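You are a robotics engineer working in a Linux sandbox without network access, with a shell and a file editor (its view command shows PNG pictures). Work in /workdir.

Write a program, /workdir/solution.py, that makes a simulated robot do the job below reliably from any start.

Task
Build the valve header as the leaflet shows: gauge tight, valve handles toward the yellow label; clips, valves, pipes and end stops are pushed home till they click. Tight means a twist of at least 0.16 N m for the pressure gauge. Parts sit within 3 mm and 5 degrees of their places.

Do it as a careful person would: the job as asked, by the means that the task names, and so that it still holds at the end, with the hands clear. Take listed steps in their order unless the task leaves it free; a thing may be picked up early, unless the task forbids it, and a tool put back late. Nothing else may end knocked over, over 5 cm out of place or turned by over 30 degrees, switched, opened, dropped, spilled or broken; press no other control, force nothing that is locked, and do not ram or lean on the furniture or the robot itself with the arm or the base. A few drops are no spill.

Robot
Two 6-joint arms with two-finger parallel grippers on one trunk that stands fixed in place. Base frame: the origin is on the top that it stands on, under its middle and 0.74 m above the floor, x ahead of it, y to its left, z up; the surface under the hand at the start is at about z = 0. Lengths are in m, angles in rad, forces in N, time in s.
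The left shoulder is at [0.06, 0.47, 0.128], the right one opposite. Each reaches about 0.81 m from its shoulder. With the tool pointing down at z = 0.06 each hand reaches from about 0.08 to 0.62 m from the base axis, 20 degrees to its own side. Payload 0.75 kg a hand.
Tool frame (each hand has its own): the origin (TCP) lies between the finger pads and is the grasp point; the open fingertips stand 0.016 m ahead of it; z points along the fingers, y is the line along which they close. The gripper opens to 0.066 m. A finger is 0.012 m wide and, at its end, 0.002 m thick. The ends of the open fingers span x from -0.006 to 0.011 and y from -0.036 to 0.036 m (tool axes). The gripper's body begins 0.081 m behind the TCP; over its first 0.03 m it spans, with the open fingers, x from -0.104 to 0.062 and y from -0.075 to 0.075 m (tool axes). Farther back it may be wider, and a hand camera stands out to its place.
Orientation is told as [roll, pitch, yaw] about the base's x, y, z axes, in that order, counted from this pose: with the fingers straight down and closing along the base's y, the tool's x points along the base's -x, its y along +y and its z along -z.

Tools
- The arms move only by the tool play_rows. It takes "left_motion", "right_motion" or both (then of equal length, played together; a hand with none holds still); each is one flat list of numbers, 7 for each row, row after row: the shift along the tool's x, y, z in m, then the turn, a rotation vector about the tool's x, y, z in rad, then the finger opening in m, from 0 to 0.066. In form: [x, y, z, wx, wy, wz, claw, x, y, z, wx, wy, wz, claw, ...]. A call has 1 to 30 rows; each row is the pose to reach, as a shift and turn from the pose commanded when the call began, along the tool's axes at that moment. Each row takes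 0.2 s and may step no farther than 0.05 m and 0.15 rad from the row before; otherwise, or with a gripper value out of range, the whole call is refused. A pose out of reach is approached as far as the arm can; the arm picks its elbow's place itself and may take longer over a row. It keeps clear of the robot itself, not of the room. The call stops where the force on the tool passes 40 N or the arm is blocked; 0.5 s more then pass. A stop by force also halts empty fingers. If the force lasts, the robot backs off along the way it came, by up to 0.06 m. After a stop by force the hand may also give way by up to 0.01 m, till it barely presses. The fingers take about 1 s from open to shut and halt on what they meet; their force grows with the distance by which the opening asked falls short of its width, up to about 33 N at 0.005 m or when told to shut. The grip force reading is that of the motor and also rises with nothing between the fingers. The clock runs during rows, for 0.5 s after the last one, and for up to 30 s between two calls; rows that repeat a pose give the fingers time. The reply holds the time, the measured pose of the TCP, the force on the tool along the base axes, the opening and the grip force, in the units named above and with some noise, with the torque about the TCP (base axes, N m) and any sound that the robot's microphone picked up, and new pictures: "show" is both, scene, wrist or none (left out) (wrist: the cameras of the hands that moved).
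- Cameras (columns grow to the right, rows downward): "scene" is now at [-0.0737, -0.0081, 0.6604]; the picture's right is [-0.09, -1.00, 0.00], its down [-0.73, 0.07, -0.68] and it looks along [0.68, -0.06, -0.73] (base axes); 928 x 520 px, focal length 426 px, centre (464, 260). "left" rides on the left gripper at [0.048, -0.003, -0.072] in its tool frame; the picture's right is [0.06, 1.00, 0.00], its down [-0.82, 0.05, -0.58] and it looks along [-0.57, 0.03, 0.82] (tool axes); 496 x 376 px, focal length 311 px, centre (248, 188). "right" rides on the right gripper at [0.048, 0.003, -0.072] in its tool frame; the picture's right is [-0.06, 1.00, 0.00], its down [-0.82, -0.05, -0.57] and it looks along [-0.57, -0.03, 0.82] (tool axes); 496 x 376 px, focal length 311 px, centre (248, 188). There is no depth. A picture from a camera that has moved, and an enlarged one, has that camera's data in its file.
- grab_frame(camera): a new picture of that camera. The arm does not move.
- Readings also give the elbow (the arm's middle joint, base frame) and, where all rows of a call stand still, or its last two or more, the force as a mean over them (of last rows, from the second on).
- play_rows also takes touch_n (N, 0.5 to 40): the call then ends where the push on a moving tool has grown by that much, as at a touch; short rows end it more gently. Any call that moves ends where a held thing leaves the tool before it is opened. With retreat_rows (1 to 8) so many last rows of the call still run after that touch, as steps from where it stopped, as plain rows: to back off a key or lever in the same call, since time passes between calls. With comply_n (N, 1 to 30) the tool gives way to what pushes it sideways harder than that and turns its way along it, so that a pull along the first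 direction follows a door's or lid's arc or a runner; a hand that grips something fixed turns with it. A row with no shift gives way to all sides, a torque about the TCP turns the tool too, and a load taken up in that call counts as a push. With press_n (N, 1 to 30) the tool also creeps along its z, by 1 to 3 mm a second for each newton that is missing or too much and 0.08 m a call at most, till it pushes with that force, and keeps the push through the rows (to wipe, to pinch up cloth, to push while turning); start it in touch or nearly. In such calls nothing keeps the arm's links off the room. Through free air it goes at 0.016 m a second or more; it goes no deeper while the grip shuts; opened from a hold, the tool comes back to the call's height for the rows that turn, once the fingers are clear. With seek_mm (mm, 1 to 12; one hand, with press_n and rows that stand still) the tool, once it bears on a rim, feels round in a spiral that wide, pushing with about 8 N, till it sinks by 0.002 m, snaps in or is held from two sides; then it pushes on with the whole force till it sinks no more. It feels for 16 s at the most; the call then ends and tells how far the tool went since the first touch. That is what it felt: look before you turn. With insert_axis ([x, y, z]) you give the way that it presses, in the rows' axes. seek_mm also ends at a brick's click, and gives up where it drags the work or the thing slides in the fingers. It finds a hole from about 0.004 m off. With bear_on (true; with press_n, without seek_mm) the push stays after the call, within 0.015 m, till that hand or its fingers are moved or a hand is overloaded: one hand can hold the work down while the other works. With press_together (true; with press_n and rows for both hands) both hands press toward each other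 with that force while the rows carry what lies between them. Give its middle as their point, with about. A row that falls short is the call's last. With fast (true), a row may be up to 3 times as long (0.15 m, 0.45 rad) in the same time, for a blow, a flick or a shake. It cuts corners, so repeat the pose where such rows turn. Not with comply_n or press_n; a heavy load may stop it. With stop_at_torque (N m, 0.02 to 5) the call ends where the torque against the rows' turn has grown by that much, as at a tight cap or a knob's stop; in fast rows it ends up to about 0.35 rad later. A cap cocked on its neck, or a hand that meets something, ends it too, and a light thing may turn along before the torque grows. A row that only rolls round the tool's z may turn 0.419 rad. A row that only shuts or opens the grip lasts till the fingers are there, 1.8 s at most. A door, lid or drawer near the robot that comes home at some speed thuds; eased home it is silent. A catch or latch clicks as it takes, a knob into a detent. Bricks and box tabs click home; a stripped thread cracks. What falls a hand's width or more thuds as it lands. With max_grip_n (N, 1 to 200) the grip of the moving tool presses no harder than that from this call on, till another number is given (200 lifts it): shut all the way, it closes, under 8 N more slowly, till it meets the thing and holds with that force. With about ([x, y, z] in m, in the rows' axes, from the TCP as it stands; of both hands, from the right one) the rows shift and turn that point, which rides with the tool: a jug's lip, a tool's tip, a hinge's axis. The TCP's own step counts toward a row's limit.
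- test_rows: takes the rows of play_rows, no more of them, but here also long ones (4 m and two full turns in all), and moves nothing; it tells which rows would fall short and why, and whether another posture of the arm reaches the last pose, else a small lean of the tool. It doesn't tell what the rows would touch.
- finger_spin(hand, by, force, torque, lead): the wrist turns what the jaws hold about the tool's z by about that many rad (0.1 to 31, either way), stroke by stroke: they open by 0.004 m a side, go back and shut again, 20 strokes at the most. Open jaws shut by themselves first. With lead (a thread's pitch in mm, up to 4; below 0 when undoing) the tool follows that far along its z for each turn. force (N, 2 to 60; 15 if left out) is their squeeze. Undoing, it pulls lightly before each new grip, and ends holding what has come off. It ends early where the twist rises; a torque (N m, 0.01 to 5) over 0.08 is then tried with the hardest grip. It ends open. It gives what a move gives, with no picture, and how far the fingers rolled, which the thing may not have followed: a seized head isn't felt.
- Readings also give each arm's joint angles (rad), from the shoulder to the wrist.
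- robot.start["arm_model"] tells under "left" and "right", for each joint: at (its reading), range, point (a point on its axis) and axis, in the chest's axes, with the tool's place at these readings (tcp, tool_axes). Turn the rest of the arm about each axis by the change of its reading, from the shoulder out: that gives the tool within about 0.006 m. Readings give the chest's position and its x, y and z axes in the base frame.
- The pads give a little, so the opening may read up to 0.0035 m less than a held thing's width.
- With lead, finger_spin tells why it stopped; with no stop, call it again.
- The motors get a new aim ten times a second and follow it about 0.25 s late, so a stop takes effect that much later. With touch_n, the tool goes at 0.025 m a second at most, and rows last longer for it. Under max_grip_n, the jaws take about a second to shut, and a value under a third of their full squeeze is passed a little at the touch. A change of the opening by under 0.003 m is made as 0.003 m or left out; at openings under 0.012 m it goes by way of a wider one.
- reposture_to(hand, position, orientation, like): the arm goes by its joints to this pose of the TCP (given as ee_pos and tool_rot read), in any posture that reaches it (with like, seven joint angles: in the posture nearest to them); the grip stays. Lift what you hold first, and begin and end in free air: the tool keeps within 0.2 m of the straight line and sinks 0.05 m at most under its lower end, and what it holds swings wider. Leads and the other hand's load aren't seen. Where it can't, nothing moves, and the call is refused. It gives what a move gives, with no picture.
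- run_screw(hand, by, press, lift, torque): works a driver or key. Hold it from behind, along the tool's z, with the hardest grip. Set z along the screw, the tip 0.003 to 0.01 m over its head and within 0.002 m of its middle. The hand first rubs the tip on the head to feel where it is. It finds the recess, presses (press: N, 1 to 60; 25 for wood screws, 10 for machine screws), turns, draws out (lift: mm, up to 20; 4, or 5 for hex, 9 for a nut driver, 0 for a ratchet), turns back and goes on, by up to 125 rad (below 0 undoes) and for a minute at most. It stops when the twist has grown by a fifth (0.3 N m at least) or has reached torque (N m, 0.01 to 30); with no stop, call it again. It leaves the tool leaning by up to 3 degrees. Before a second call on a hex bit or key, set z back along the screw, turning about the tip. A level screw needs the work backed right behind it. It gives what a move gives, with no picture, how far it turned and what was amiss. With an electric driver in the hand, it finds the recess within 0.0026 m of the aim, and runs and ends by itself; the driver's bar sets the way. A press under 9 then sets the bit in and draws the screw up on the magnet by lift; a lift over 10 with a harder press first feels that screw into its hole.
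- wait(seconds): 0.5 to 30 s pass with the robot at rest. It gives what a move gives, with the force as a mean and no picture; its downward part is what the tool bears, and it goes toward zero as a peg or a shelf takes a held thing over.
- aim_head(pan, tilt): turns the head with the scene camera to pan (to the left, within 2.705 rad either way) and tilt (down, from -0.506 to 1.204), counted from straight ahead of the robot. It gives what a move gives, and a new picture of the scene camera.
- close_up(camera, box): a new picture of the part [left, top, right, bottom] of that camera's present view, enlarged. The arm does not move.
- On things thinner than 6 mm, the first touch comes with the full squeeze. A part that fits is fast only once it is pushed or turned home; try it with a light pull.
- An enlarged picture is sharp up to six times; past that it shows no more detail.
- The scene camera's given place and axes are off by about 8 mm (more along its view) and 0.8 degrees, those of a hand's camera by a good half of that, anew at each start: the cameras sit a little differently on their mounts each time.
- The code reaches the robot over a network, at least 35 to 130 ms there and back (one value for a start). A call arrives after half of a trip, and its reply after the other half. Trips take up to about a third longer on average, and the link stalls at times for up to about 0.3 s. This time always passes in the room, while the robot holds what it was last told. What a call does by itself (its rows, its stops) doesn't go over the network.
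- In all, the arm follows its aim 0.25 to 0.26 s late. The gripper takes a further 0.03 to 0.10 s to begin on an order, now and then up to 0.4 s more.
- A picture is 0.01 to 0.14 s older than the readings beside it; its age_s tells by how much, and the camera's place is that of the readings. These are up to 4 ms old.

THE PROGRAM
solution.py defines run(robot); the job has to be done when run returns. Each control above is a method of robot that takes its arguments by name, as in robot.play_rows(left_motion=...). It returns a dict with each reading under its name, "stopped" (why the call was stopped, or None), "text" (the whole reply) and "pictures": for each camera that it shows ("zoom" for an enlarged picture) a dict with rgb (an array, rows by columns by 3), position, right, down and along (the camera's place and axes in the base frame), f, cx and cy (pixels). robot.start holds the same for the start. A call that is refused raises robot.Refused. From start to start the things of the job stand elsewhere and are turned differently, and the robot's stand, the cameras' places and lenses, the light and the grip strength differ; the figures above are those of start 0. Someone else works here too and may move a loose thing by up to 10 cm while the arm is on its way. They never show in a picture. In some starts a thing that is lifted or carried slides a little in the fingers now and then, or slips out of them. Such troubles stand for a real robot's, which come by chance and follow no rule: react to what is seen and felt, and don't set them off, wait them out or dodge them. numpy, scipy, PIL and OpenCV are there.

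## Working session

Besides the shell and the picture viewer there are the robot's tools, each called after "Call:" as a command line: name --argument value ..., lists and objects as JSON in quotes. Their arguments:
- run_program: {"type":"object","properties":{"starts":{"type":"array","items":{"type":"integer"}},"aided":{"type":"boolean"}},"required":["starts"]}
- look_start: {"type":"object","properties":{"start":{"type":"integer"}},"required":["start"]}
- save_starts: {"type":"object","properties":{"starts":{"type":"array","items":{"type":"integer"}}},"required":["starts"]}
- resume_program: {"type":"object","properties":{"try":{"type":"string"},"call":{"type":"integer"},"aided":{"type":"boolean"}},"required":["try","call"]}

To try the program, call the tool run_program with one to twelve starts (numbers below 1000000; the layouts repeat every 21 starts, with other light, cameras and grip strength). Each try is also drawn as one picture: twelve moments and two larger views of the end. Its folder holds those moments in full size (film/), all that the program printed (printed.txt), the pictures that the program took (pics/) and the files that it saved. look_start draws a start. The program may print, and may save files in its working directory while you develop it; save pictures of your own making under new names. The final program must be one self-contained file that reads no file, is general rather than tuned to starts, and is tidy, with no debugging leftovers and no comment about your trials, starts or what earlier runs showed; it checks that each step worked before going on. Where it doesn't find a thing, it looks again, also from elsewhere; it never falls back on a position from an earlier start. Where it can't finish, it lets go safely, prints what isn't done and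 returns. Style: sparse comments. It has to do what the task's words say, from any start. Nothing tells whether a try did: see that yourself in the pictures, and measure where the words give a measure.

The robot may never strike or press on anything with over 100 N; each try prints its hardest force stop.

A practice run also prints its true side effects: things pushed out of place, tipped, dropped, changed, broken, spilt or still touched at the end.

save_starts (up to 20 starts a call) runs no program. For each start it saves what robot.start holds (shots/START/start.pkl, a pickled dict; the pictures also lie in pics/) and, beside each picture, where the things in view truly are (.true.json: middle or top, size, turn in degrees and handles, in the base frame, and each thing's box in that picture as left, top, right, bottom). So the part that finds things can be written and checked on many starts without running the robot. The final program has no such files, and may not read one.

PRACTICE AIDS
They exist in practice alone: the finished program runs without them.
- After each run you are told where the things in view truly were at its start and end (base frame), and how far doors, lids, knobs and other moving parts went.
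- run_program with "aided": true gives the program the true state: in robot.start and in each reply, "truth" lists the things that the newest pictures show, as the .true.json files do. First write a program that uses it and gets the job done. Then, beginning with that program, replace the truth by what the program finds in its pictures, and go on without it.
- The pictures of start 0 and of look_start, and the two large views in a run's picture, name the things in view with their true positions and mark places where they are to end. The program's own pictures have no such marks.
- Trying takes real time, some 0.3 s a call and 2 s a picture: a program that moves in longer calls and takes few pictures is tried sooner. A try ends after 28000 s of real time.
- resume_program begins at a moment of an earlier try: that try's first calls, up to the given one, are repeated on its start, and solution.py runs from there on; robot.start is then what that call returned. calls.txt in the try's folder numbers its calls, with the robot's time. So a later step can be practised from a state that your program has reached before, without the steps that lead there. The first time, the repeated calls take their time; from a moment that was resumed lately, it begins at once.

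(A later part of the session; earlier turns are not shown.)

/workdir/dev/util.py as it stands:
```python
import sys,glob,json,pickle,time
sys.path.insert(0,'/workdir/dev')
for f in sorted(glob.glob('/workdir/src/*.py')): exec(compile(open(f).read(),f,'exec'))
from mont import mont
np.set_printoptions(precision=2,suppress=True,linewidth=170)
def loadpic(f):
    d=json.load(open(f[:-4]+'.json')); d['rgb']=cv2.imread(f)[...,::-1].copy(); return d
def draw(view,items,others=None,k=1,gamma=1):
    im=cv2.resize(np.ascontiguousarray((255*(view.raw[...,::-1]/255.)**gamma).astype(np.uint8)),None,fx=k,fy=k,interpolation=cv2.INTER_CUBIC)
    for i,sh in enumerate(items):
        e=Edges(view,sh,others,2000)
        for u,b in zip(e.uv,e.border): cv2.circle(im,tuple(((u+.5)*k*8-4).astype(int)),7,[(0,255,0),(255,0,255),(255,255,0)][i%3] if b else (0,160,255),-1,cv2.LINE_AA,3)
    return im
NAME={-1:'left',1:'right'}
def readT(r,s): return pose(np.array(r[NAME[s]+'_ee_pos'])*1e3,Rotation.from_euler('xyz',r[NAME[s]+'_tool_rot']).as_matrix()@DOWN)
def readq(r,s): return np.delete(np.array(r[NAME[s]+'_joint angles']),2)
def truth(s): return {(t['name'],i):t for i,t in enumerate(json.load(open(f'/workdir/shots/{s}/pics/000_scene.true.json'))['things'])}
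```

```bash
cd /workdir; cat src/h_eyes.py; cat src/b_parts.py
```

```text
# ---------------------------------------------------------------- looking

# how far a held part may have slid (mm) and turned (degrees), and by how much better it then has to fit
SWAYS = ((2, .1, 1), (2.5, 6, 1.08), (5, 14, 1.17), (8, 25, 1.25))


class Eyes:
    """Keeps the bench and the hands' true poses up to date from pictures."""

    def __init__(self, robot, bench, hands):
        self.robot, self.bench, self.hands = robot, bench, hands
        self.gain, self.fix = 1., np.eye(4)

    def arms(self):
        return join([hand.shape() for hand in self.hands])

    def scene(self, around, radius):
        view = View(enlarge(self.robot, 'scene', self.wide.T, self.wide, around, radius, 6), self.gain)
        view.T = self.fix @ view.told
        return view

    def tiles(self, x=450., y=230.):
        return [self.scene(np.array([x, side * y, 20]), 165) for side in (1, -1)]

    def find_bench(self):
        """Finds the mount and what stands about, and by them how the scene camera sits."""
        bench, mount = self.bench, Part('mount', MOUNT, (0, 0, 16), (Z,))
        mount.stuffs = [WHITE]
        for pan, tilt in ((0, .85), (0, .8), (.08, .9), (-.08, .85)):
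            picture = self.robot.aim_head(pan=pan, tilt=tilt)['pictures']['scene']
            self.wide, self.fix = View(picture), np.eye(4)
            self.gain = white_balance(self.scene(MIDDLE, 120).raw)
            self.wide, tiles = View(picture, self.gain), self.tiles()
            score, T = Search(self.wide, Bench(), mount).find()
            if T is not None:
                T = pose([T[0, 3], T[1, 3], BOARD_TOP], frame(Z, T[:3, 0] * np.sign(T[0, 0])))
                fit = Fit([self.wide], BOARD + MOUNT, T, leeway(8, 1.5))
                fit = Fit(tiles, BOARD + MOUNT, fit.T, leeway(3, .3))
                if fit.score > .25:
                    break
        else:
            raise Trouble('the mount is not to be seen')
        bench.board = bench.mount = pose([*fit.T[:2, 3], BOARD_TOP], frame(Z, fit.T[:3, 0]))
        self.fix = bench.board @ inv(fit.T)
        for view in tiles + [self.wide]:
            view.T = self.fix @ view.told
        stands = [Fit([self.wide], LEAFLET, pose([x, y, 0]), leeway([12, 12, .5], [.1, .1, 3]), tries=200)
                  for x in (165, 195) for y in range(-120, 181, 25)]
        bench.clutter = [LEAFLET.at(max(stands, key=lambda f: f.score).T)]
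        score, T = Search(self.wide, bench, Part('tray', TRAY, (0, 0, 13), (Z,))).find()
        if score > .25:
            bench.clutter.append(TRAY.at(T))
        for colour, x in HOLDER_X.items():
            bench[colour + ' pipe'].T = bench.board @ pose([x, 235, 0])
        self.survey(tiles)

    def spot(self, view, part, hidden, T, enough):
        """Looks for a part in a hand's view, first where it is thought to be; None if it is not there."""
        search = Search(view, self.bench, part, hidden, part.centre(T))
        found = [search.polish(A, 3) for A in search.variants(T)]
        edges, score, T = max(((search.explained(A), s, A) for s, A in found), key=lambda f: f[1] + f[0] / 20)
        if score < enough:
            better, A = search.find()
            if A is not None and better > score + .12 * (unlike(part, A, T) > 1) and search.explained(A) > edges:
                score, T = better, A
        return T if score > .25 or edges > 9 else None

    def ends(self, view, part, T, hidden):
        """The pose T as the twin nearest to the known one; a valve's ends are told by its collars and handle."""
        twins = [np.eye(4), LOOKALIKE[part.kind]] if part.kind in LOOKALIKE else part.twins
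        if part.T is None:
            part.lead = 0.
        else:
            T = max(T @ np.array(twins), key=lambda A: np.trace(A[:3, :3].T @ part.T[:3, :3]))
        if part.kind != 'valve':
            return T
        others = self.bench.shape(part).near(part.centre(T), 90) + hidden
        S = leeway([1, 1, .3], [1.5, 1.5, 2])
        fits = [Fit([view], part.shape, T @ A, S, others, part.middle, tries=150) for A in twins]
        lead = part.lead + fits[0].score - fits[1].score
        part.lead = abs(lead)
        return fits[lead < 0].T

    def note(self, part, T, eye):
        raised = part.foot(T) > 40 or part.kind == 'pipe' and abs(T[2, 2]) > .9
        part.T = T if raised else self.bench.settled(part, T, part.centre(T) - eye)

    def survey(self, tiles=None):
        """Looks for all loose parts with the scene camera."""
        tiles, hidden = tiles or self.tiles(), self.arms()
        loose = [p for p in self.bench.parts if not p.home and all(hand.held is not p for hand in self.hands)]
        for part in loose:
            if part.T is not None and not part.set_in:
                view = min(tiles, key=lambda v: norm(v.project(part.centre()) - v.size / 2))
                search = Search(view, self.bench, part, hidden)
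                if search.visible(part.T) > .5 and search.polish(part.T)[0] < FOUND:
                    part.forget()
        for part in loose:
            if part.T is None:
                part.hints = [part.last] * (part.last is not None) + self.scan(tiles, part, hidden)
                self.inspect(part, part.hints)
        lost = [part for part in loose if part.T is None]
        corners = lost and self.tiles(290., 370.)
        for part in lost:
            hints = self.scan(corners, part, hidden)
            self.inspect(part, hints)
            part.hints += hints[:1]

    def scan(self, views, part, hidden):
        found = [f for view in views for f in Search(view, self.bench, part, hidden).candidates() if f[0] > .2]
        return [T for _, T in sorted(found, key=lambda f: -f[0])[:3]]

    def inspect(self, part, poses, hand=None):
        """Close looks at where a part may be, from the head or from a hand."""
        look, hidden = (hand.view, self.carried(hand)) if hand else (self.scene, self.arms())
        found = [(FOUND, None, None)]
        for T in poses:
            view = look(part.centre(T), part.radius + 25)
            search = Search(view, self.bench, part, hidden, part.centre(T))
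            score, T = surest([search.polish(T, 3), search.find()])
            if score > SURE or score > FOUND and all(norm(part.centre(T) - p) > 25 for p in part.missed):
                found.append((score, T, view))
            if score > SURE:
                break
        _, T, view = surest(found)
        if T is not None:
            self.note(part, self.ends(view, part, T, hidden), view.eye)

    def seated(self, part):
        """Whether the head sees a part sit where it was put; the header is taken as it lies in its saddles."""
        spot, arms = part.centre(), self.arms()
        view = self.scene(spot, part.radius + 30)
        around = self.bench.shape(part).near(spot, part.radius + 60)
        sight = Fit([view], around, np.eye(4), leeway(1.5, .1), arms + part.shape.at(part.T), spot, tries=250)
        view.T = inv(sight.T) @ view.T
        S = leeway([.4, 1.5, 2], [1, .5, .1]) if part.kind == 'header' else leeway([.5, .5, 3], [1, 1, 3])
        fit = Fit([view], part.shape, part.T, S, arms + around, part.middle, tries=300)
        if part.kind == 'header' and fit.score > .3:
            part.T = shifted(part.T, np.clip(fit.T[1, 3] - part.T[1, 3], -2.5, 2.5) * Y)
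        return fit

    def carried(self, hand):
        shape = finger_shape(hand.width).at(hand.pose())
        return shape + (hand.held and hand.held.shape.at(hand.pose() @ inv(hand.grip)))

    def locate(self, hand, view=None, without=None):
        """Corrects the hand's pose by what its camera shows of the bench."""
        view = view or hand.view()
        T, S = hand.pose(), hand.leeway()
        view.T = T @ hand.lens
        world = self.bench.shape(hand.held, without).near(T[:3, 3], 450)
        rough = np.abs(S[:3]).max() > 4
        fits = [Fit([view], world, np.eye(4), S, self.carried(hand), T[:3, 3], tries=1200 if rough else 400) for _ in range(1 + 2 * rough)]
        fit = max(fits, key=lambda f: f.score)
        if fit.score > .2 and fit.count > 40:
            hand.correct(inv(fit.T) @ T, 4 * fit.cov + np.diag([.3] * 3 + [.1 * DEG] * 3) ** 2)
            view.T = hand.pose() @ hand.lens
        return view

    def calibrate(self, hand, shots):
        """From pictures with joint angles and openings: how the camera sits on the hand, then the arm's errors."""
        hand.gain = white_balance(np.concatenate([picture['rgb'] for picture, _, _ in shots]))
        views = [View(picture, hand.gain) for picture, _, _ in shots]
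        fingers = [finger_shape(width, False) for _, _, width in shots]
        for view in views:
            view.T = lens(hand.side)
        shifts = [Fit([view], shape, np.eye(4), leeway(5, .2)).T[:3, 3] for view, shape in zip(views, fingers)]
        T, S = pose(np.median(shifts, 0)), leeway(1.5, .3)
        for view, shape in zip(views, fingers):
            fit = Fit([view], shape, T, S, search=False)
            T, S = fit.T, np.linalg.cholesky(2 * fit.cov)
        hand.lens, hand.wide = inv(T) @ lens(hand.side), views[0]
        now = hand.q, hand.width
        for view, (_, hand.q, hand.width) in zip(views, shots):
            self.locate(hand, view)
        hand.q, hand.width = now

    def refit_grip(self, hand, views, sways=SWAYS):
        """Finds how the held part sits in the fingers; that it has turned there is believed only where it shows well."""
        part, T = hand.held, hand.pose()
        others = hand.shape() + self.bench.shape(part).near(T[:3, 3], 120)
        fits = []
        for shift, spin, toll in sways:
            S = leeway([shift, .6, shift], [1.5, spin, 1.5], T)
            fit = Fit(views, part.shape, T @ inv(hand.grip), S, others, apply(hand.grip, PAD))
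            fits.append(((fit.explained + 12) / toll ** (3 if part.kind == 'clip' and hand.width > 40 else 1), fit))
            if fit.score > .5:
                break
        _, fit = surest(fits)
        if fit.score > .15:
            hand.grip = inv(fit.T) @ T
        return fit

    def check_grip(self, hand):
        part = hand.held
        return self.refit_grip(hand, [hand.view(part.centre(hand.pose() @ inv(hand.grip)), part.radius + 8)]).score

    def held_pose(self, hand, spot, reach):
        """The held part's pose against what lies within reach of a spot, seen from the hand and from the head."""
        part = hand.held
        target = self.bench.shape(part).near(spot, reach + 30)
        target = target.only(target.stuff != WOOD)
        near, far = hand.view(spot + 6 * Z, max(reach, 45)), self.scene(spot + 15 * Z, reach + 20)
        aim = Fit([near], target, np.eye(4), leeway(1.2, .3), self.carried(hand), spot, tries=250)
        off, cov = (aim.T, 2 * aim.cov) if aim.score > .2 else (np.eye(4), aim.S @ aim.S.T)
        arms = hand.other.shape() + hand.shape(inv(off) @ hand.pose())
        sight = Fit([far], target, np.eye(4), leeway(1.5, .1), arms + part.shape.at(hand.pose() @ inv(hand.grip)), spot, tries=250)
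        far.T = off @ inv(sight.T) @ far.T
        self.refit_grip(hand, [near] + [far] * (sight.score > .2))
        grip = self.refit_grip(hand, [near], [(1, .1, 1)])
        T = hand.pose() @ inv(hand.grip)
        if sight.score > .2:
            cov = cov + moved_cov(grip.cov, spot - grip.about) * 2 + np.diag([.3] * 3 + [.3 * DEG] * 3) ** 2
            fit = Fit([far], part.shape, T, np.linalg.cholesky(cov), (arms + target).at(off), apply(inv(T), spot), tries=250)
            if fit.score > .2:
                T = fit.T
        return inv(off) @ T, grip.score


# ---------------------------------------------------------------- the parts

BOARD_TOP = 14.
BOARD_X, BOARD_Y = (-105., 225.), 350.
COLOURS = {'blue': BLUE, 'white': WHITE, 'red': RED}
HOLDER_X = {'blue': -55., 'white': 20., 'red': 95.}
SPIGOT_Y = {'blue': 32., 'white': -23., 'red': -78.}
STUD_Y, SADDLE_Y = 86.3, 125.3


def board_shape():
    s = [box(BOARD_X, BOARD_Y, (-BOARD_TOP, 0), WOOD), rod(5, 0, 8, WOOD, np.array([175., 310, 0]))]
    for a in (-1, 1):
        s += [box((56 * a, 68 * a), 30, (0, 8.5), WOOD), box(30, (171 * a, 183 * a), (0, 8.5), WOOD)]
    for x in HOLDER_X.values():
        s += [rod(7, 0, 11, WOOD, np.array([x, -235, 0])), rod(15, 0, 17, WOOD, np.array([x, 235, 0]))]
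    return Shape(s)


def mount_shape():
    s = [box(55, 170, (0, 16), WHITE), box((31, 51), 65, (15, 16.1), BRASS)]
    for y in (-SADDLE_Y, SADDLE_Y):
        span = (y - 12.3, y + 12.3)
        s.append(box(22.6, span, (16, 28), BLACK))
        for a in (-1, 1):
            s += [box((13.5 * a, 19.9 * a), span, (28, 53.5), BLACK), box((15.5 * a, 19.4 * a), span, (52.5, 55.5), BLACK)]
            s += [box((19.9 * a, 22.6 * a), (y + 10.6 * b, y + 12.3 * b), (28, 50.5), BLACK) for b in (-1, 1)]
    return Shape(s)


def header_shape():
    s = [box(12.7, 140, 12.7, BRASS), rod(11.7, -168, -150, BRASS, axis=Y), rod(6.9, 12.7, 24.5, BRASS, STUD_Y * Y)]
    for a in (-1, 1):
        s += [box(16, (140 * a, 149 * a), 14.8, BRASS), box(14.8, (140 * a, 149 * a), 16, BRASS),
              box(14.8, (145 * a, 150 * a), 14.8, BRASS)]
    for y in SPIGOT_Y.values():
        s += [rod(10.3, 12.7, 16, BRASS, y * Y), rod(7.9, 16, 32, COPPER, y * Y), rod(6.9, 31, 33, COPPER, y * Y)]
    return Shape(s)


def clip_shape():
    return Shape([box(22.35, 9.8, (13, 18.5), GREY)] + [box((20 * a, 22.8 * a), 9.8, (0, 13), GREY) for a in (-1, 1)])


def gauge_shape():
    return Shape([rod(10.7, 0, 15.5, BRASS), rod(5.4, 15.5, 21, BRASS), rod(25, -8.5, 12, BLACK, 45 * Z, X),
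                  rod(23, -10.5, -8, BLACK, 45 * Z, X), rod(23, 11, 12.2, PLAIN, 45 * Z, X)])


def valve_shape(c):
    return Shape([rod(12, .7, 16.8, c), rod(11.3, 0, 1, c), rod(11.3, 16.8, 43.8, BRASS), rod(12, 43.8, 61.3, c),
                  rod(11.3, 61, 62, c), rod(4.8, 10, 19, BRASS, 30 * Z, X), box((18.3, 25), 5.1, (12.6, 47.2), c),
                  ring(7.8, 0, c), ring(7.8, 62, c)])


def pipe_shape(c):
    return Shape([rod(8, 0, 85, c), ring(5.7, 0, c), ring(5.7, 85, c)])


def stop_shape(c):
    return Shape([rod(12, .5, 3.5, c), rod(12, 3.5, 7.8, PLAIN), rod(12, 7.8, 16, c), rod(12, 16, 19.8, c),
                  rod(10, 19.8, 22, c), ring(8, .5, c)])


def leaflet_shape():
    return Shape([slab([95, 0, 8], [-55, 0, 265], X, -3, (-210, 210), WHITE), box((-97, 90), 210, (0, 4), PLAIN)])


def tray_shape():
    walls = [box(*spans, (0, 26), RED) for a in (-1, 1) for spans in (((56 * a, 60 * a), 60), (60, (56 * a, 60 * a)))]
    return Shape([box(60, 60, (0, 3), RED)] + walls)


BOARD, MOUNT, LEAFLET, TRAY = board_shape(), mount_shape(), leaflet_shape(), tray_shape()
FLIP = turn(PI * Z)
UPEND = {'valve': turn(PI * X, 31 * Z), 'pipe': turn(PI * X, 42.5 * Z)}
LOOKALIKE = {'valve': UPEND['valve'], 'gauge': turn(PI * Z, .4 * X)}


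class Part:
    """A loose thing: its shape, the ways it can lie (ups), and the turns that leave it looking the same (twins)."""

    def __init__(self, name, shape, middle, ups, twins=(), colour=None):
        self.name, self.shape, self.middle, self.colour = name, shape, np.array(middle, float), colour
        self.kind = name.split()[-1]
        self.weight = {'header': 5.3, 'gauge': .7, 'valve': .4}.get(self.kind, .1)
        self.round = self.kind in ('pipe', 'stop')
        self.twins = np.array([np.eye(4)] + list(twins))
        self.stuffs = [s for s in np.unique(shape.stuff) if s < WOOD]
        P = np.concatenate([shape.points(*shape.outline(d * 1e4)[:2]) for d in (X, Y, X + Y, X - Y)])
        tips = (P @ np.r_[np.eye(3), -np.eye(3)].T).argmax(0)
        self.skin = P[np.r_[np.unique(np.round(P / 3.5), axis=0, return_index=True)[1], tips]]
        self.radius = np.linalg.norm(self.skin - self.middle, axis=1).max()
        self.rests = []
        for up in ups:
            R = frame(up, Z if abs(up[2]) < .9 else X).T
            self.rests.append(pose(np.r_[-(R @ self.middle)[:2], -(P @ R[2]).min()], R))
        self.T, self.last, self.hints, self.missed = None, None, [], []
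        self.home, self.set_in, self.lead = False, 0, 0.

    def forget(self):
        self.last, self.T = self.last if self.T is None else self.T, None

    def foot(self, T):
        return apply(T, self.skin)[:, 2].min()

    def lean(self, T):
        """The turn that takes a pose to the nearest way of lying on a level top."""
        turns = np.r_[self.twins, [LOOKALIKE.get(self.kind, np.eye(4))]]
        ups = np.concatenate([(rest @ turns)[:, 2, :3] for rest in self.rests]) @ T[:3, :3].T
        return swing(ups[ups[:, 2].argmax()], Z)

    def centre(self, T=None):
        return apply(self.T if T is None else T, self.middle)

    def lying(self, step, both_ends=False):
        """Its poses on a level top, with the middle over the origin."""
        out = []
        upended = [rest @ UPEND[self.kind] for rest in self.rests if both_ends and self.kind == 'valve']
        for rest in self.rests + upended:
            whole = step if self.round and abs(rest[2, 2]) > .9 else 180 if self.kind == 'clip' and rest[2, 2] else 360
            out += [turn(a * DEG * Z) @ rest for a in np.arange(0, whole, step)]
        return out


def make_parts():
    spins = [turn(a * DEG * Z) for a in range(15, 360, 15)]
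    upended = [UPEND['pipe'] @ A for A in [np.eye(4)] + spins]
    parts = [Part('header', header_shape(), (0, -3, 0), (Z, X, -X))]
    for colour, c in COLOURS.items():
        parts.append(Part(colour + ' pipe', pipe_shape(c), 42.5 * Z, (Z, X), spins + upended, colour))
    for colour, c in COLOURS.items():
        parts.append(Part(colour + ' valve', valve_shape(c), (2, 0, 31), ((-.28, .96, 0), Z), (), colour))
    parts.append(Part('gauge', gauge_shape(), 38 * Z, (Z, X, -X)))
    for which in ('first', 'second'):
        parts.append(Part(which + ' clip', clip_shape(), 12 * Z, (Z, -Z, Y, X), [FLIP]))
    for colour, c in COLOURS.items():
        parts.append(Part(colour + ' stop', stop_shape(c), 11 * Z, (Z, -Z, X), spins, colour))
    return parts
```

```bash
cd /workdir; cat dev/tail.py; cat dev/full.py dev/x.py dev/S dev/layout.py
```

```text
# ======== DEV
import pickle, time, os, traceback, json
np.set_printoptions(precision=1,suppress=True,linewidth=200)
LOGF=open('log.txt','w'); T00=time.time()
def log(*a): print(f'[{PX.n}]',*a,file=LOGF,flush=True)
class Proxy:
    n=0; truth=None; clock=0
    def bind(s,r,n0): s.r=r; s.start=r.start; s.Refused=r.Refused; s.n=n0; s.n0=n0; s.wait_t=0
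    def __getattr__(s,k):
        if k.startswith('__') or k=='r': raise AttributeError(k)
        def call(**kw):
            t=time.time(); rep=getattr(s.r,k)(**kw); s.n+=1; s.wait_t+=time.time()-t
            s.clock=rep.get('clock',s.clock)
            if rep.get('truth'): s.truth=rep['truth']
            for cam,pic in (rep.get('pictures') or {}).items():
                name=f'p{s.n:04d}_{cam}.png'; cv2.imwrite(name,np.ascontiguousarray(pic['rgb'][...,::-1]),[cv2.IMWRITE_PNG_COMPRESSION,1]); pic['file']=name; PICS.append({a:b for a,b in pic.items() if a!='rgb'})
            odd=[l for l in rep['text'].splitlines() if l.strip() and not l.startswith(('left_','right_','clock','chest','head pan','left joints','right joints','truth','stopped','stops so far')) and 'pics/' not in l and k not in ('close_up','grab_frame')]
            if odd or rep['stopped']: log('   !',k,(rep['stopped'] or '')[:110],odd)
            return rep
        return call
    def __reduce__(s): return (getpx,())
def getpx(): return PX
PX=Proxy(); PICS=[]
def draw(view,items,others=None):
    im=np.ascontiguousarray((view.rgb[...,::-1]*255).astype(np.uint8))
    for i,sh in enumerate(items):
        e=Edges(view,sh,others,2000)
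        for u,b in zip(e.uv,e.border): cv2.circle(im,tuple((u*8).astype(int)),6,[(0,255,0),(255,0,255)][i%2] if b else (0,160,255),-1,cv2.LINE_AA,3)
    return im
def tru(part):
    th=PX.truth or []
    th=th['things'] if isinstance(th,dict) else th
    c=[t for t in th if part.kind in t['name'] and (part.colour or '') in t['name'] and 'mount' not in t['name'] and 'board' not in t['name']]
    c=sorted(c,key=lambda t:-t['centre'][2] if not(part.home) else norm(np.array(t['centre'])*1e3-part.centre()))[:1]
    return ' '.join(f"true{np.array(t['centre'])*1e3} {t['yaw']} {t['tilt']}" for t in c)
def wrap(cls,name,after=None,before=None):
    f=getattr(cls,name)
    def g(*a,**k):
        b=before(*a,**k) if before else None
        r=f(*a,**k)
        if after: after(r,b,*a,**k)
        return r
    setattr(cls,name,g)
def D(A,B): v,w=gap(A,B); return f'{v}{w/DEG}'
LAST=[]
wrap(Fit,'__init__',lambda r,b,s,*a,**k:(LAST.append(s),LAST.__delitem__(slice(0,-4))))
def snap(tag,fit):
    for i,v in enumerate(fit.views): cv2.imwrite(f'o{PX.n:04d}_{tag}{i}.jpg',draw(v,[fit.shape.at(fit.T)],fit.others))
wrap(Eyes,'locate',lambda r,b,s,h,*a,**k:(log('  locate',h.name,'%.2f n%d'%(LAST[-1].score,LAST[-1].count),D(b,h.pose())),snap('loc',LAST[-1])),lambda s,h,*a,**k:h.pose())
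wrap(Eyes,'calibrate',lambda r,b,s,h,*a:log('lens',h.name,D(lens(h.side),h.lens),h.error[:6]/DEG,h.error[6:9]))
def _spot(r,b,s,view,part,hidden,T=None,*a):
    if T is not None:
        log('  spot',part.name,r is not None and D(T,r))
        if r is not None: cv2.imwrite(f'o{PX.n:04d}_spot.jpg',draw(view,[part.shape.at(r)],hidden))
wrap(Eyes,'spot',_spot)
wrap(Eyes,'check_grip',lambda r,b,s,h,*a:(log('  grip %.2f w%.1f'%(r,h.width),D(inv(b),inv(h.grip)),tru(h.held)),snap('grip',LAST[-1])),lambda s,h,*a:h.grip)
wrap(Eyes,'held_pose',lambda r,b,s,h,spot,*a:(log('  held %.2f'%r[1],'off',r[0][:3,3]-spot,'tilt',r[0][:2,2]/DEG,'yaw %.1f'%(np.arctan2(r[0][1,0],r[0][0,0])/DEG),'dgrip',D(inv(b),inv(h.grip)),tru(h.held)),log('     fits',[round(f.score,2) for f in LAST[-4:]],[(f.S@f.x)[:3] for f in LAST[-3:]]),snap('heldA',LAST[-4]),snap('heldB',LAST[-1])),lambda s,h,*a:h.grip)
wrap(Planner,'pick',lambda r,b,s:log('plan',s.part.name,r[0].name,'w',r[2],'firm',r[3],'cost %.1f'%s.total,'z',(s.part.T@r[1])[:3,2]*10,'at',s.part.centre(),'%.0fs'%(time.time()-b)),lambda s:time.time())
wrap(Planner,'put',lambda r,b,s,h,f:log(' put',r[2],r[0][:3,3],'z',(r[0]@r[1]@h.grip)[:3,2]*10,'%.0fs'%(time.time()-b)),lambda *a:time.time())
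wrap(Hand,'slide',lambda r,b,s,T,*a,**k:log('    slide',D(T,s.pose()),'F',s.force,'load %.1f'%s.load))
wrap(Hand,'jaws',lambda r,b,s,o,**k:log('    jaws',o,'-> %.1f'%s.width,s.reply[s.name+'_finger_force']))
SERVO=open('servo.pkl','wb')
wrap(Hand,'follow',lambda r,b,s,path,*a,**k:(pickle.dump(dict(side=s.side,q0=b[0],c0=b[1],path=np.array(path),cmd=inverse(s.side,s.aim)[0],q=s.q,load=s.load,trim=b[2],force=s.force,held=s.held and s.held.name),SERVO),SERVO.flush()),lambda s,*a,**k:(s.q,inverse(s.side,s.aim)[0],s.trim.copy()))
wrap(Hand,'bear',lambda r,b,s,f:log('    bear',f,D(b,s.pose()),'F',s.force,s.heard),lambda s,f:s.pose())
wrap(Hand,'stir',lambda r,b,s,T,rad:log('    seek',rad,D(T,s.pose()),'F',s.force))
wrap(Hand,'twist',lambda r,b,s,*a:log('    twist %.2f q5 %.2f -> %.2f z %.1f'%(r,b,s.q[5],s.pose()[2,3])),lambda s,*a:s.q[5])
wrap(Eyes,'ends',lambda r,b,s,v,p,*a:p.kind=='valve' and log('  ends',p.name,'%.2f %.2f lead %.2f'%(LAST[-2].score,LAST[-1].score,p.lead),r[:3,2]*10))
wrap(Eyes,'seated',lambda r,b,s,p:(log('NOTE seated',p.name,'%.2f %.2f'%(LAST[-2].score,r.score),D(b,r.T),tru(p)),snap('seat',r)),lambda s,p:p.T)
wrap(Eyes,'inspect',lambda r,b,s,p,poses,h=None:log('  inspect',p.name,len(poses),h and h.name,p.T is not None and (p.centre(),p.T[:3,2]*10)))
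def _bench(r,b,s):
    log('mount',s.bench.mount[:3,3],'clutter',[c.c[0] for c in s.bench.clutter])
    for p in s.bench.parts: log(' ',p.name,p.T is not None and (p.centre(),p.T[:3,2]*10))
    cv2.imwrite('o0000_bench.jpg',draw(s.wide,[s.bench.shape()]))
wrap(Eyes,'find_bench',_bench)
def save(job,tag,extra=None):
    for v in [job.eyes.wide]+[h.wide for h in job.hands]: v.fields={}; v.stuff=v.rgb=v.smooth=v.raw=v.lines=None
    for h in job.hands: h.reply={}
    pickle.dump((PX.n,todict(job),extra),open(f'state{PX.n}.pkl','wb')); log('SAVED',tag,PX.n,'t=%.0f real=%.0f robot=%.0f'%(PX.clock,time.time()-T00,PX.wait_t))
CL={c.__name__:c for c in (Job,Eyes,Hand,Bench,Part,Shape,View,Grips)}
def todict(o,memo=None):
    memo={} if memo is None else memo
    if id(o) in memo: return memo[id(o)]
    if o is PX: return '<robot>'
    if type(o).__name__ in CL:
        d=memo[id(o)]={'__cls':type(o).__name__}
        d.update({k:todict(v,memo) for k,v in vars(o).items() if k not in ('grips','marks')}); return d
    if isinstance(o,list): l=memo[id(o)]=[]; l+=[todict(v,memo) for v in o]; return l
    return o
def fromdict(o,memo):
    if id(o) in memo: return memo[id(o)]
    if isinstance(o,str) and o=='<robot>': return PX
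    if isinstance(o,dict) and '__cls' in o:
        x=memo[id(o)]=object.__new__(CL[o['__cls']]); x.marks=None
        vars(x).update({k:fromdict(v,memo) for k,v in o.items() if k!='__cls'}); return x
    if isinstance(o,list): l=memo[id(o)]=[]; l+=[fromdict(v,memo) for v in o]; return l
    return o
def load(robot,path):
    robot=getattr(robot,'r',robot)
    n,d,extra=pickle.load(open(path,'rb')); PX.bind(robot,n); job=fromdict(d,{})
    for p,new in zip(job.bench.parts,make_parts()):
        vars(p).update({k:v for k,v in vars(new).items() if k not in vars(p) or k in('shape','skin','rests','twins','middle','radius')})
    job.hands[0].other,job.hands[1].other=job.hands[::-1]
    for o,new in zip([job]+job.hands,[{'failed':[]}]+[dict(astray=False,loaded_reach=655.,span=h.width,firm=True) for h in job.hands]): vars(o).update({k:v for k,v in new.items() if k not in vars(o)})
    JOB.append(job)
    return job,extra
EPI=open('episodes.pkl','wb'); JOB=[]; DEPTH_=[0]
wrap(View,'__init__',lambda r,b,s,pic,gain=1.:setattr(s,'src',({a:b for a,b in pic.items() if a!='rgb'},gain)))
def light(job):
    b=job.bench; cam=lambda v:v and dict(T=v.T,f=v.f,centre=v.centre,size=v.size)
    return dict(board=b.board,mount=b.mount,clutter=[c.arrays for c in b.clutter],parts=[{k:v for k,v in vars(p).items() if k in('T','home','lead','hints','missed','last','set_in')} for p in b.parts],
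      hands=[dict({k:v for k,v in vars(h).items() if k not in('robot','other','reply','wide','held')},held=h.held and h.held.name,wide=cam(getattr(h,'wide',None))) for h in job.hands],
      eyes=dict({k:v for k,v in vars(job.eyes).items() if k not in ('robot','bench','hands','wide')},wide=cam(getattr(job.eyes,'wide',None))))
def enc(a):
    if isinstance(a,View): return ('View',a.src,a.T)
    if isinstance(a,Part): return ('Part',a.name)
    if isinstance(a,Hand): return ('Hand',a.name)
    if isinstance(a,Shape): return ('Shape',a.arrays)
    if isinstance(a,dict): return ('Pic',{k:v for k,v in a.items() if k!='rgb'})
    if isinstance(a,(list,tuple)): return ('List',[enc(x) for x in a])
    return ('',a)
def record(name):
    f=getattr(Eyes,name)
    def g(s,*a,**k):
        if DEPTH_[0]: return f(s,*a,**k)
        head=pickle.dumps((light(JOB[0]),[enc(x) for x in a],{n:enc(x) for n,x in k.items()})); i=len(PICS); DEPTH_[0]=1
        try: return f(s,*a,**k)
        finally: DEPTH_[0]=0; pickle.dump(dict(name=name,n=PX.n,head=head,pics=PICS[i:],truth=PX.truth),EPI); EPI.flush()
    setattr(Eyes,name,g)
for name in ('find_bench','calibrate','locate','spot','ends','check_grip','held_pose','inspect','survey','seated'): record(name)
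wrap(Job,'__init__',lambda r,b,s,*a:JOB.append(s))
class Done(BaseException): pass
def print(*a,**k):
    if k: return __import__('builtins').print(*a,**k)
    log('PRINT',*a); FAULTS.append(a)
    if len(FAULTS)>MAXF: raise Done
FAULTS=[]; MAXF=8
def run(robot):
    PX.bind(robot,0)
    try: main(PX)
    except Done: log('DONE')
    except Exception: s=traceback.format_exc(); log(s); print(s[-200:],flush=True)
    log('END t=%.0f real=%.0f robot=%.0f'%(PX.clock,time.time()-T00,PX.wait_t))
def finish(job):
    for name in ORDER:
        part=job.bench[name]
        if not part.home:
            job.install(part); save(job,name)
def main(robot):
    job=Job(robot); job.prepare(); save(job,'prep'); finish(job)
def main(robot):
    job,_=load(robot,'/workdir/runs/035_start0/state571.pkl'); finish(job)
#!/bin/bash
for d in /workdir/runs/$1*/; do echo "== $(basename $d)"; grep -E '^\[[0-9]+\] (plan| put|PRINT|SAVED|END|DONE|   !|    seek|NOTE)|Error|Trouble' $d/log.txt | grep -v "heard: snap\|went since" | cut -c1-${W:-130} | tail -${2:-60}; done
exec(open("/workdir/dev/util.py").read())
class FakeRobot:
    def __init__(s,st): s.start=pickle.load(open(f'/workdir/shots/{st}/start.pkl','rb'))
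def alltruth(st):
    out={}
    for k in (st,st+21):
        if k<40:
            for c in ('scene','left','right'):
                for t in json.load(open(f'/workdir/shots/{k}/pics/000_{c}.true.json'))['things']:
                    out[t['name'],round(t['centre'][0],2) if 'clip' in t['name'] else 0,round(t['centre'][1],1) if 'clip' in t['name'] else 0]=t
    return list(out.values())
def bench_of(st):
    b=Bench(); tr=alltruth(st); get=lambda n:[t for t in tr if n in t['name']]
    C=lambda t:np.array(t['centre'])*1e3
    my=C(get('header mount')[0])[1]; M=b.board=b.mount=pose([425,my,14]); t=get('leaflet')[0]
    b.clutter=[TRAY.at(M@pose([-125,445,-14])),LEAFLET.at(pose(C(t)*[1,1,0],rot(Z*(t['yaw']-90)*DEG)))]
    clips=get('clip')
    for p in b.parts:
        t=clips.pop() if p.kind=='clip' and clips else ([x for x in get(p.kind) if (p.colour or '') in x['name'] and (p.kind!='header' or 'brass' in x['name'])]+[None])[0]
        if t is None or (p.kind=='clip' and 'clip' not in t['name']): print('missing',st,p.name); continue
        yaw,tilt=t['yaw']*DEG,t['tilt']*DEG; R=rot(Z*yaw)
        if p.kind=='header': R=rot(Z*(yaw-PI/2)); mid=[0,-9,8.5]
        elif p.kind=='clip': R=rot(Z*(yaw+PI/2)); mid=[0,0,9.5]
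        elif p.kind=='pipe': mid=[0,0,42.5]
        elif p.kind=='stop': R=R@rot(X*tilt); mid=[0,0,11]
        elif p.kind=='gauge': mid=[0,0,35]; R=frame(heading(yaw-PI/2),-Z) if t['tilt']>45 else rot(Z*(yaw-PI/2))
        else:
            mid=[6.6,0,31]; R=rot(Z*(yaw-PI/2))
            if t['tilt']>45:
                a=heading(yaw+PI/2); a=a*np.sin(tilt)+Z*abs(np.cos(tilt))*np.sign(a[0]); R=frame(a,heading(yaw)-.29*Z)
        p.T=pose(C(t)-R@mid,R)
        if p.kind!='pipe': p.T=b.settled(p,p.T,-Z)
    return b
def make_job(st):
    job=Job(FakeRobot(st)); job.bench=job.eyes.bench=bench_of(st)
    for h in job.hands: h.q=h.solve(park_pose(h.side))[0]
    return job
if __name__=='__main__':
  for st in map(int,sys.argv[1:]):
    job=make_job(st); b=job.bench; line=f'{st} my{b.mount[1,3]:.0f}'; t0=time.time()
    for n in ORDER[:int(__import__('os').environ.get('N',13))]:
        p=job.current=b[n]; gs=job.goals(p); line+=' |'+(n[0]+n.split()[-1][0] if ' ' in n else n[:2]); done=False
        try:
            if p.T is None: raise Trouble('?')
            for k in range(5):
                pl=job.planner(p); h,G,w,firm=pl.pick()
                if k==0: line+=f' {pl.total:.0f}:'
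                h.q=route(h,h.solve(p.T@G@pose(-BACK*Z))[0],b.shape(),w+SPARE)[-1]
                h.grip,h.width,h.held=G,w,p; h.q=h.solve(p.T@G)[0]; h.follow=lambda path,*a,h=h,**k:setattr(h,'q',path[-1]); h.q=h.solve(shifted(p.T@G,pl.drag(h,p.T@G,w) if p.weight>3 else 0))[0]; p.T=h.pose()@inv(G); h.load=p.weight
                if p.weight>3: line+='[%.0f]'%stretch(h.side,h.pose()[:3,3])
                h.q=h.solve(shifted(p.T@G,Z*lift_of(p)))[0]
                T,twin,done=pl.put(h,firm); G=h.grip=twin@G; line+=f'{h.name[0]}{w:.0f}'+('' if done else '>')
                path=route(h,h.solve(shifted(T@G,Z*lift_of(p)))[0],b.shape(p),w); h.load=0
                if p.weight>3: line+='(z%.0f to %.0f %.0f)'%(h.pose(path)[:,2,3].max(),*T[:2,3])
                if done: line+='/%.0f/%.1f'%(np.degrees(np.arccos(-(T@G)[2,2])),h.solve(T@G)[0][2])
                p.T=T; h.held=None; h.q=h.solve(T@G@pose(-BACK*Z))[0]
                if done: break
        except Trouble as e:
            line+=' FAIL('+str(e)[:9]+')'+(str(p.centre().round()) if p.T is not None else '')
            for h in job.hands: h.held=None; h.q=h.solve(park_pose(h.side))[0]
        if not done: p.T=gs[0]
        p.home=True
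    print(line,f'{time.time()-t0:.0f}s',flush=True)
```

```bash
cd /workdir; cat src/e_bench.py; cat src/d_arm.py
```

```text
# ---------------------------------------------------------------- the bench

TABLE = np.array([[200., -550], [690, 550]])
FOUND, SURE = .48, .65


class Bench:
    """Where everything is, as last seen."""

    def __init__(self):
        self.board = self.mount = None
        self.clutter = []
        self.parts = make_parts()

    def __getitem__(self, name):
        return next(p for p in self.parts if p.name == name)

    def base(self):
        return None if self.board is None else BOARD.at(self.board) + MOUNT.at(self.mount)

    def shape(self, *without):
        placed = [p.shape.at(p.T) for p in self.parts if p.T is not None and p not in without]
        return join([self.base()] + self.clutter + placed)

    def ground(self, P):
        if self.board is None:
            return BOARD_TOP + 0 * P[..., 0]
        x, y, _ = apply(inv(self.board), P).T
        on_board = (BOARD_X[0] < x) & (x < BOARD_X[1]) & (np.abs(y) < BOARD_Y)
        return BOARD_TOP * on_board + 16 * ((np.abs(x) < 55) & (np.abs(y) < 170))

    def on_table(self, p, slack=0):
        inside = (p[:2] > TABLE[0] - slack).all() and (p[:2] < TABLE[1] + slack).all()
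        return inside and all(leaflet.distance(p[None]).min() > 25 for leaflet in self.clutter[:1])

    def straddles(self, part, T):
        return np.ptp(self.ground(apply(T, part.skin))) > 0

    def tipped(self, part, T):
        """How a part at T comes to rest, hanging over an edge if need be."""
        for _ in range(3):
            c, P = part.centre(T), apply(T, part.skin)
            lift = np.c_[np.ones(len(P)), np.cross(P - c, Z)[:, :2]]
            z, *w = linprog([1, 0, 0], -lift, P[:, 2] - self.ground(P), bounds=[(None, None), (-.2, .2), (-.2, .2)]).x
            T = shifted(turn([*w, 0], c) @ T, z * Z)
        return T

    def settled(self, part, T, ray):
        """The pose T, slid along the line of sight till the part lies on what is under it."""
        under = self.base().only(self.base().kind == BOX).near(part.centre(T), part.radius + 40)
        step = ray / abs(ray[2])
        P = apply(T, part.skin)
        for s in np.arange(P[:, 2].min() + 1, -30, -.5):
            if under.distance(P + s * step).min(initial=9) > (-3.5 if s > P[:, 2].min() else -1.3):
                break
        return shifted(T, (s - 1) * step)


class Search:
    """Looks for a part in one view, by the colours that the known things leave unexplained."""

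    def __init__(self, view, bench, part, hidden=None, near=None):
        self.view, self.bench, self.part, self.near = view, bench, part, near
        self.known = join([bench.shape(part), hidden])
        self.cell = max(1.4, part.radius / 22)
        far = view.depth(view.on_level(view.size / 2, 20)) if near is None else max(view.depth(near), 60)
        self.scale = max(1., self.cell * view.f / far)
        size = tuple(np.round(view.size / self.scale).astype(int))
        cells = (np.dstack(np.meshgrid(*map(np.arange, size))) + .5) * self.scale
        P = view.on_level(cells, 25)[..., :2]
        table = (view.rays(cells)[..., 2] < 0) & (P > TABLE[0] - 60).all(-1) & (P < TABLE[1] + 60).all(-1) | (near is not None)
        self.maps = {s: cv2.resize(view.stuff[s], size, interpolation=cv2.INTER_AREA) * table for s in part.stuffs}
        self.free = np.ones(size[::-1], np.float32)
        if self.known is not None:
            k = self.known
            top = k.hulls()[..., 2].max(1)
            flat = (k.stuff == WOOD) | ((top < BOARD_TOP + 18) & (k.half.max(1) > 60) & (k.half.max(1) < 200))
            self.free -= view.paint(k.only(~flat), self.scale)
            for s in self.maps:
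                same = (k.stuff == s) | ((s == GREY) & (k.stuff == BLACK))
                self.maps[s] *= self.free * (1 - cv2.dilate(view.paint(k.only(same), self.scale), np.ones((3, 3))))
        self.any = np.max(list(self.maps.values()), 0)

    def seeds(self):
        view, near, blur = self.view, self.near, self.part.radius / self.cell / 2.5
        heat = np.prod([cv2.GaussianBlur(m, (0, 0), blur) for m in self.maps.values()], 0) ** (1 / len(self.maps))
        if len(self.maps) == 1:
            heat = heat - cv2.GaussianBlur(self.any, (0, 0), 2.5 * blur)
        rows, columns = np.nonzero((heat == cv2.dilate(heat, np.ones((int(3 * blur) | 1,) * 2))) & (heat > .02))
        out = []
        for i in np.argsort(-heat[rows, columns]):
            uv = (np.array([columns[i], rows[i]]) + .5) * self.scale - .5
            p = view.on_level(uv, 25)
            if view.rays(uv)[2] < 0 and self.bench.on_table(p, self.part.radius / 4) and (near is None or norm((p - near)[:2]) < self.part.radius + 15):
                out.append(uv)
        return out[:4]

    def match(self, T, reach):
        """How well the colours agree with the part at T, at the best shift within reach cells."""
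        view, shape = self.view, self.part.shape.at(T)
        uv = (view.project(shape.hulls().reshape(-1, 3)) + .5) / self.scale - .5
        lo = np.maximum(np.floor(uv.min(0)) - 3, -reach).astype(int)
        hi = np.minimum(np.ceil(uv.max(0)) + 4, np.array(self.free.shape[::-1]) + reach).astype(int)
        if (hi - lo).min() < 4:
            return -1., np.zeros(2)
        grid = np.dstack(np.meshgrid(np.arange(lo[0], hi[0]), np.arange(lo[1], hi[1])))
        first, far = shape.cast(view.eye, view.eye + view.rays((grid.reshape(-1, 2) + .5) * self.scale - .5))
        label = np.where(np.isfinite(far), shape.stuff[first], -1).reshape(grid.shape[:2])
        inside = (label >= 0) & (label < WOOD)
        rim = (cv2.dilate((label >= 0).astype(np.uint8), np.ones((7, 7))) > 0) & (label < 0)

        def total(image, template):
            window = cv2.warpAffine(image, np.c_[np.eye(2), reach - lo], tuple(hi - lo + 2 * reach), flags=cv2.INTER_NEAREST)
            return cv2.matchTemplate(window, template.astype(np.float32), cv2.TM_CCORR)

        score = sum(total(m, label == s) for s, m in self.maps.items()) - .25 * total(self.free, inside)
        shown = inside.sum() if reach else .3 * inside.sum() + .7 * total(self.free, inside)
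        score = score / (shown + 1) - .6 * total(self.any, rim) / (rim.sum() + 1)
        _, best, _, at = cv2.minMaxLoc(score.astype(np.float32))
        return best, (np.array(at) - reach) * self.scale

    def placed(self, rest, uv):
        height = self.part.centre(rest)[2]
        level = self.bench.ground(self.view.on_level(uv, BOARD_TOP + height))
        return shifted(rest, self.view.on_level(uv, level + height) - height * Z)

    def variants(self, T):
        """T, and how else a part near an edge may lie and look much the same."""
        part, out = self.part, [T]
        ray = part.centre(T) - self.view.eye
        T = turn(part.lean(T), part.centre(T)) @ T
        for v in (0 * X, 9 * X, -9 * X, 9 * Y, -9 * Y):
            if part.radius < 100 and self.bench.straddles(part, shifted(T, v)):
                levels = [shifted(T, (z - part.foot(T)) * Z) for z in (0, BOARD_TOP)]
                for A in levels + [shifted(self.bench.tipped(part, shifted(T, v)), -v)]:
                    A = shifted(A, (part.centre(A) - part.centre(T))[2] * (ray / ray[2] - Z))
                    if all(angle(A[2, :3], B[2, :3]) > 5 * DEG or abs(part.foot(A) - part.foot(B)) > 10 for B in out):
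                        out.append(A)
        return out

    def polish(self, T, shift=2., spin=7., tilt=1.5):
        """The part's pose near T, and how sure that is."""
        part = self.part
        tilt = max(tilt, 7 * (part.radius < 100 and norm(part.lean(T)) > 5 * DEG))
        S = leeway([shift, shift, .3 if self.view.eye[2] > 500 else 1.2], [tilt, tilt, spin])
        fit = Fit([self.view], part.shape, T, S, self.known, part.middle, tries=200)
        return fit.score + .6 * self.match(fit.T, 0)[0] - .002 * fit.x @ fit.x - self.oddness(fit.T), fit.T

    def oddness(self, T):
        """How far a pose leans, lies inside other things or hangs in the air."""
        part = self.part
        leaning = .17 * ramp(norm(part.lean(T)), 4 * DEG, 10 * DEG)
        if self.known is None or part.kind == 'pipe':
            return leaning
        inside = self.known.near(part.centre(T), part.radius).distance(apply(T, part.skin)).min(0, initial=0)
        return leaning + 1.5 * ramp(inside, -3, -6).mean() + .15 * (9 < part.foot(T) - self.bench.ground(part.centre(T)) < 19)

    def visible(self, T):
        P = apply(T, self.part.skin)
        return np.mean((self.known.cast(self.view.eye, P)[1] > .985) & self.view.inside(self.view.project(P)))

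    def candidates(self):
        """The best pose at each likely place, the surest first."""
        step = 7.5 if self.part.radius > 100 else 15
        places = []
        for uv in self.seeds():
            matches = [(*self.match(self.placed(rest, uv), 16), rest) for rest in self.part.lying(step)]
            places.append(sorted(((s, self.placed(rest, uv + shift)) for s, shift, rest in matches), key=lambda g: -g[0]))
        least, out = max([.08] + [.4 * guesses[0][0] for guesses in places]), []
        for guesses in places:
            chosen = []
            for score, T in guesses:
                alike = [C for C in chosen if norm(C[2, :3] - T[2, :3]) < .1]
                if score > max(least, .55 * guesses[0][0]) and len(alike) < 2 and all(unlike(self.part, T, C) > 1 for C in chosen):
                    chosen.append(T)
            poses = [A for i, T in enumerate(chosen) for A in (self.variants(T) if i < 3 else [T])]
            out.append(surest(self.polish(T, self.cell * 1.5, step / 2) for T in poses))
        return sorted((f for f in out if f[1] is not None and self.bench.on_table(self.part.centre(f[1]))), key=lambda f: -f[0])

    def find(self):
        """The surest pose; a part that fits badly may lean on something."""
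        score, T = surest(self.candidates())
        if .2 < score < .6:
            leaning = surest(self.polish(T, 3, 10, 14) for _ in range(3))
            if leaning[0] > score:
                return leaning
        return score, T

    def explained(self, T):
        """How much of the picture's edges a pose accounts for."""
        return Fit([self.view], self.part.shape, T, leeway(.2, .2), self.known, self.part.middle, False).explained


def surest(found):
    return max(found, key=lambda f: f[0], default=(0., None))


def unlike(part, A, B):
    """How far two poses of a part differ; 1 is 10 mm or 35 degrees."""
    turned = np.arccos(np.clip((np.einsum('ij,nij->n', A[:3, :3], (B @ part.twins)[:, :3, :3]).max() - 1) / 2, -1, 1))
    return max(norm(part.centre(A) - part.centre(B)) / 10, turned / (35 * DEG))


# ---------------------------------------------------------------- arm model

LEFT, RIGHT = -1, 1
BENT = 1.02
LOW = np.array([-3., -1.78, .26, -3., .22, -3.])
HIGH = np.array([3., 1.19, 3.1, 3., 2.1, 3.])
FLANGE = np.array([[0, 0, 1.], [0, 1, 0], [-1, 0, 0]])
DOWN = np.diag([-1., 1, -1])
UPPER, FORE, TOOL = np.array([60., 0, 300]), 300., 199.7
OPEN = 66.


def shoulder(side):
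    return np.array([60., -470 * side, 128])


def stretch(side, p):
    return np.linalg.norm((p - shoulder(side))[..., :2], axis=-1)


def spin(axis, a):
    R = np.zeros(np.shape(a) + (3, 3))
    i, j = (axis + 1) % 3, (axis + 2) % 3
    R[..., axis, axis] = 1
    R[..., i, i] = R[..., j, j] = np.cos(a)
    R[..., j, i], R[..., i, j] = np.sin(a), -np.sin(a)
    return R


def links(side, q):
    """Tool pose, wrist and elbow for joint angles (one set or many)."""
    q = np.moveaxis(q, -1, 0)
    A = spin(2, side * q[0]) @ spin(1, q[1])
    B = A @ spin(1, q[2] - PI / 2)
    C = B @ spin(0, side * q[3]) @ spin(1, q[4]) @ spin(0, side * q[5])
    elbow = shoulder(side) + A @ UPPER
    wrist = elbow + B[..., 0] * FORE
    T = np.zeros(C.shape[:-2] + (4, 4))
    T[..., :3, :3], T[..., :3, 3], T[..., 3, 3] = C @ FLANGE, wrist + C[..., 0] * TOOL, 1
    return T, wrist, elbow


def forward(side, q):
    return links(side, q)[0]


def inverse(side, T):
    """Joint angles for tool poses, and by how much the stretched arm falls short."""
    C = T[..., :3, :3] @ FLANGE.T
    w = T[..., :3, 3] - C[..., 0] * TOOL - shoulder(side)
    a, r = np.arctan2(w[..., 1], w[..., 0]), np.hypot(w[..., 0], w[..., 1])
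    d, upper = np.hypot(r, w[..., 2]), norm(UPPER)
    up = np.arctan2(w[..., 2], r) + np.arccos(np.clip((upper ** 2 + d ** 2 - FORE ** 2) / (2 * upper * d), -1, 1))
    rise = np.arctan2(w[..., 2] - upper * np.sin(up), r - upper * np.cos(up))
    q1 = PI / 2 - up - np.arctan2(UPPER[0], UPPER[2])
    M = np.swapaxes(spin(2, a) @ spin(1, -rise), -1, -2) @ C
    q = np.stack([side * a, q1, PI / 2 - q1 - rise, side * np.arctan2(M[..., 1, 0], -M[..., 2, 0]),
                  np.arccos(np.clip(M[..., 0, 0], -1, 1)), side * np.arctan2(M[..., 0, 1], M[..., 0, 2])], -1)
    return q, np.maximum(d - upper - FORE, 0)


def jacobian(side, q):
    T = forward(side, q + 1e-5 * np.eye(7, 6, -1))
    return np.array([np.r_[gap(T[0], t)] for t in T[1:]]).T * 1e5


def lens(side):
    """The hand camera's stated pose in the tool's axes."""
    return pose([48, 3 * side, -72], frame([-.5749, -.0343 * side, .8175], [-.0598 * side, .9982, 0]))


def finger_shape(opening, filled=True):
    s = []
    for a in (-1, 1):
        y = a * opening / 2
        s += [box((-1.9, 7.8), (y, y + 1.37 * a), (12, 15), BLACK),
              slab([-1.9, y, 15], [-21.2, y + 5.4 * a, -38.5], X, 6, (0, -1.2 * a), BLACK),
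              slab([7.8, y + 1.37 * a, 15], [16.4, y + 21.2 * a, -28.5], -X, 6, (0, -1.2 * a), BLACK)]
        if filled:
            for b in (6, 14, 24, 36, 50, 66):
                span = (y + a * (.1 * b + 1), y + a * min(1 + .45 * b, 25))
                s.append(box((max(-1 - .36 * b, -25), 7 + .25 * b), span, (15 - b, 7 - 1.15 * b), BLACK))
    return Shape(s)


GRIPPER = Shape([box(20, 75, (-101, -81), BLACK), box((-40, 25), 22, (-135, -101), BLACK), box((44, 60), 8, (-88, -73), BLACK),
                 box((-115, -40), 21, (-130, -90), BLACK), box(25, 30, (-210, -135), BLACK)])


def hand_balls():
    """Balls that fill the hand: place in the tool's axes, share of the opening along y, radius."""
    out = []
    for s, b in itertools.product((-1, 1), (1, 5, 10, 16, 23, 31, 41, 53, 67, 82)):
        inner, outer = .08 * b, min(1.6 + .45 * b, 26)
        r = (outer - inner) / 2
        for x in np.linspace(max(-2 - .36 * b, -27) + .8 * r, min(8 + .25 * b, 27) - .8 * r, 3):
            out.append((x, s * (inner + r), 15.5 - b, s / 2, r))
    out += [(x, y, -91, 0, 15) for x in (-11, 11) for y in np.linspace(-66, 66, 7)]
    out += [(x, 0, z, 0, r) for x, z, r in ((52, -79, 13), (36, -88, 11), (5, -116, 28), (-25, -116, 28), (-60, -112, 24),
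                                            (-93, -108, 30), (0, -148, 34), (0, -175, 36), (0, -200, 44))]
    return np.array(out)


HAND = hand_balls()
RADII = np.r_[HAND[:, 4], [46, 40, 36, 36, 36, 40, 52], [34, 25, 25, 25, 40]]
WARY = np.r_[np.clip((15 - HAND[:, 2]) / 16, 0, 8), [10] * 12]


def hand_points(T, opening):
    P = HAND[:, :3] + np.multiply.outer(opening, np.outer(HAND[:, 3], Y))
    return P @ np.swapaxes(T[..., :3, :3], -1, -2) + T[..., None, :3, 3]


def arm_points(side, q, opening):
    T, wrist, elbow = links(side, q)
    fore = [wrist + (elbow - wrist) * s for s in np.linspace(1 / 7, 1, 7)]
    along = (spin(2, side * q[..., 0]) @ spin(1, q[..., 1]))[..., 2]
    upper = [shoulder(side) + along * s for s in (90, 135, 180, 225, 280)]
    return np.concatenate([hand_points(T, opening), np.stack(fore + upper, -2)], -2)
```

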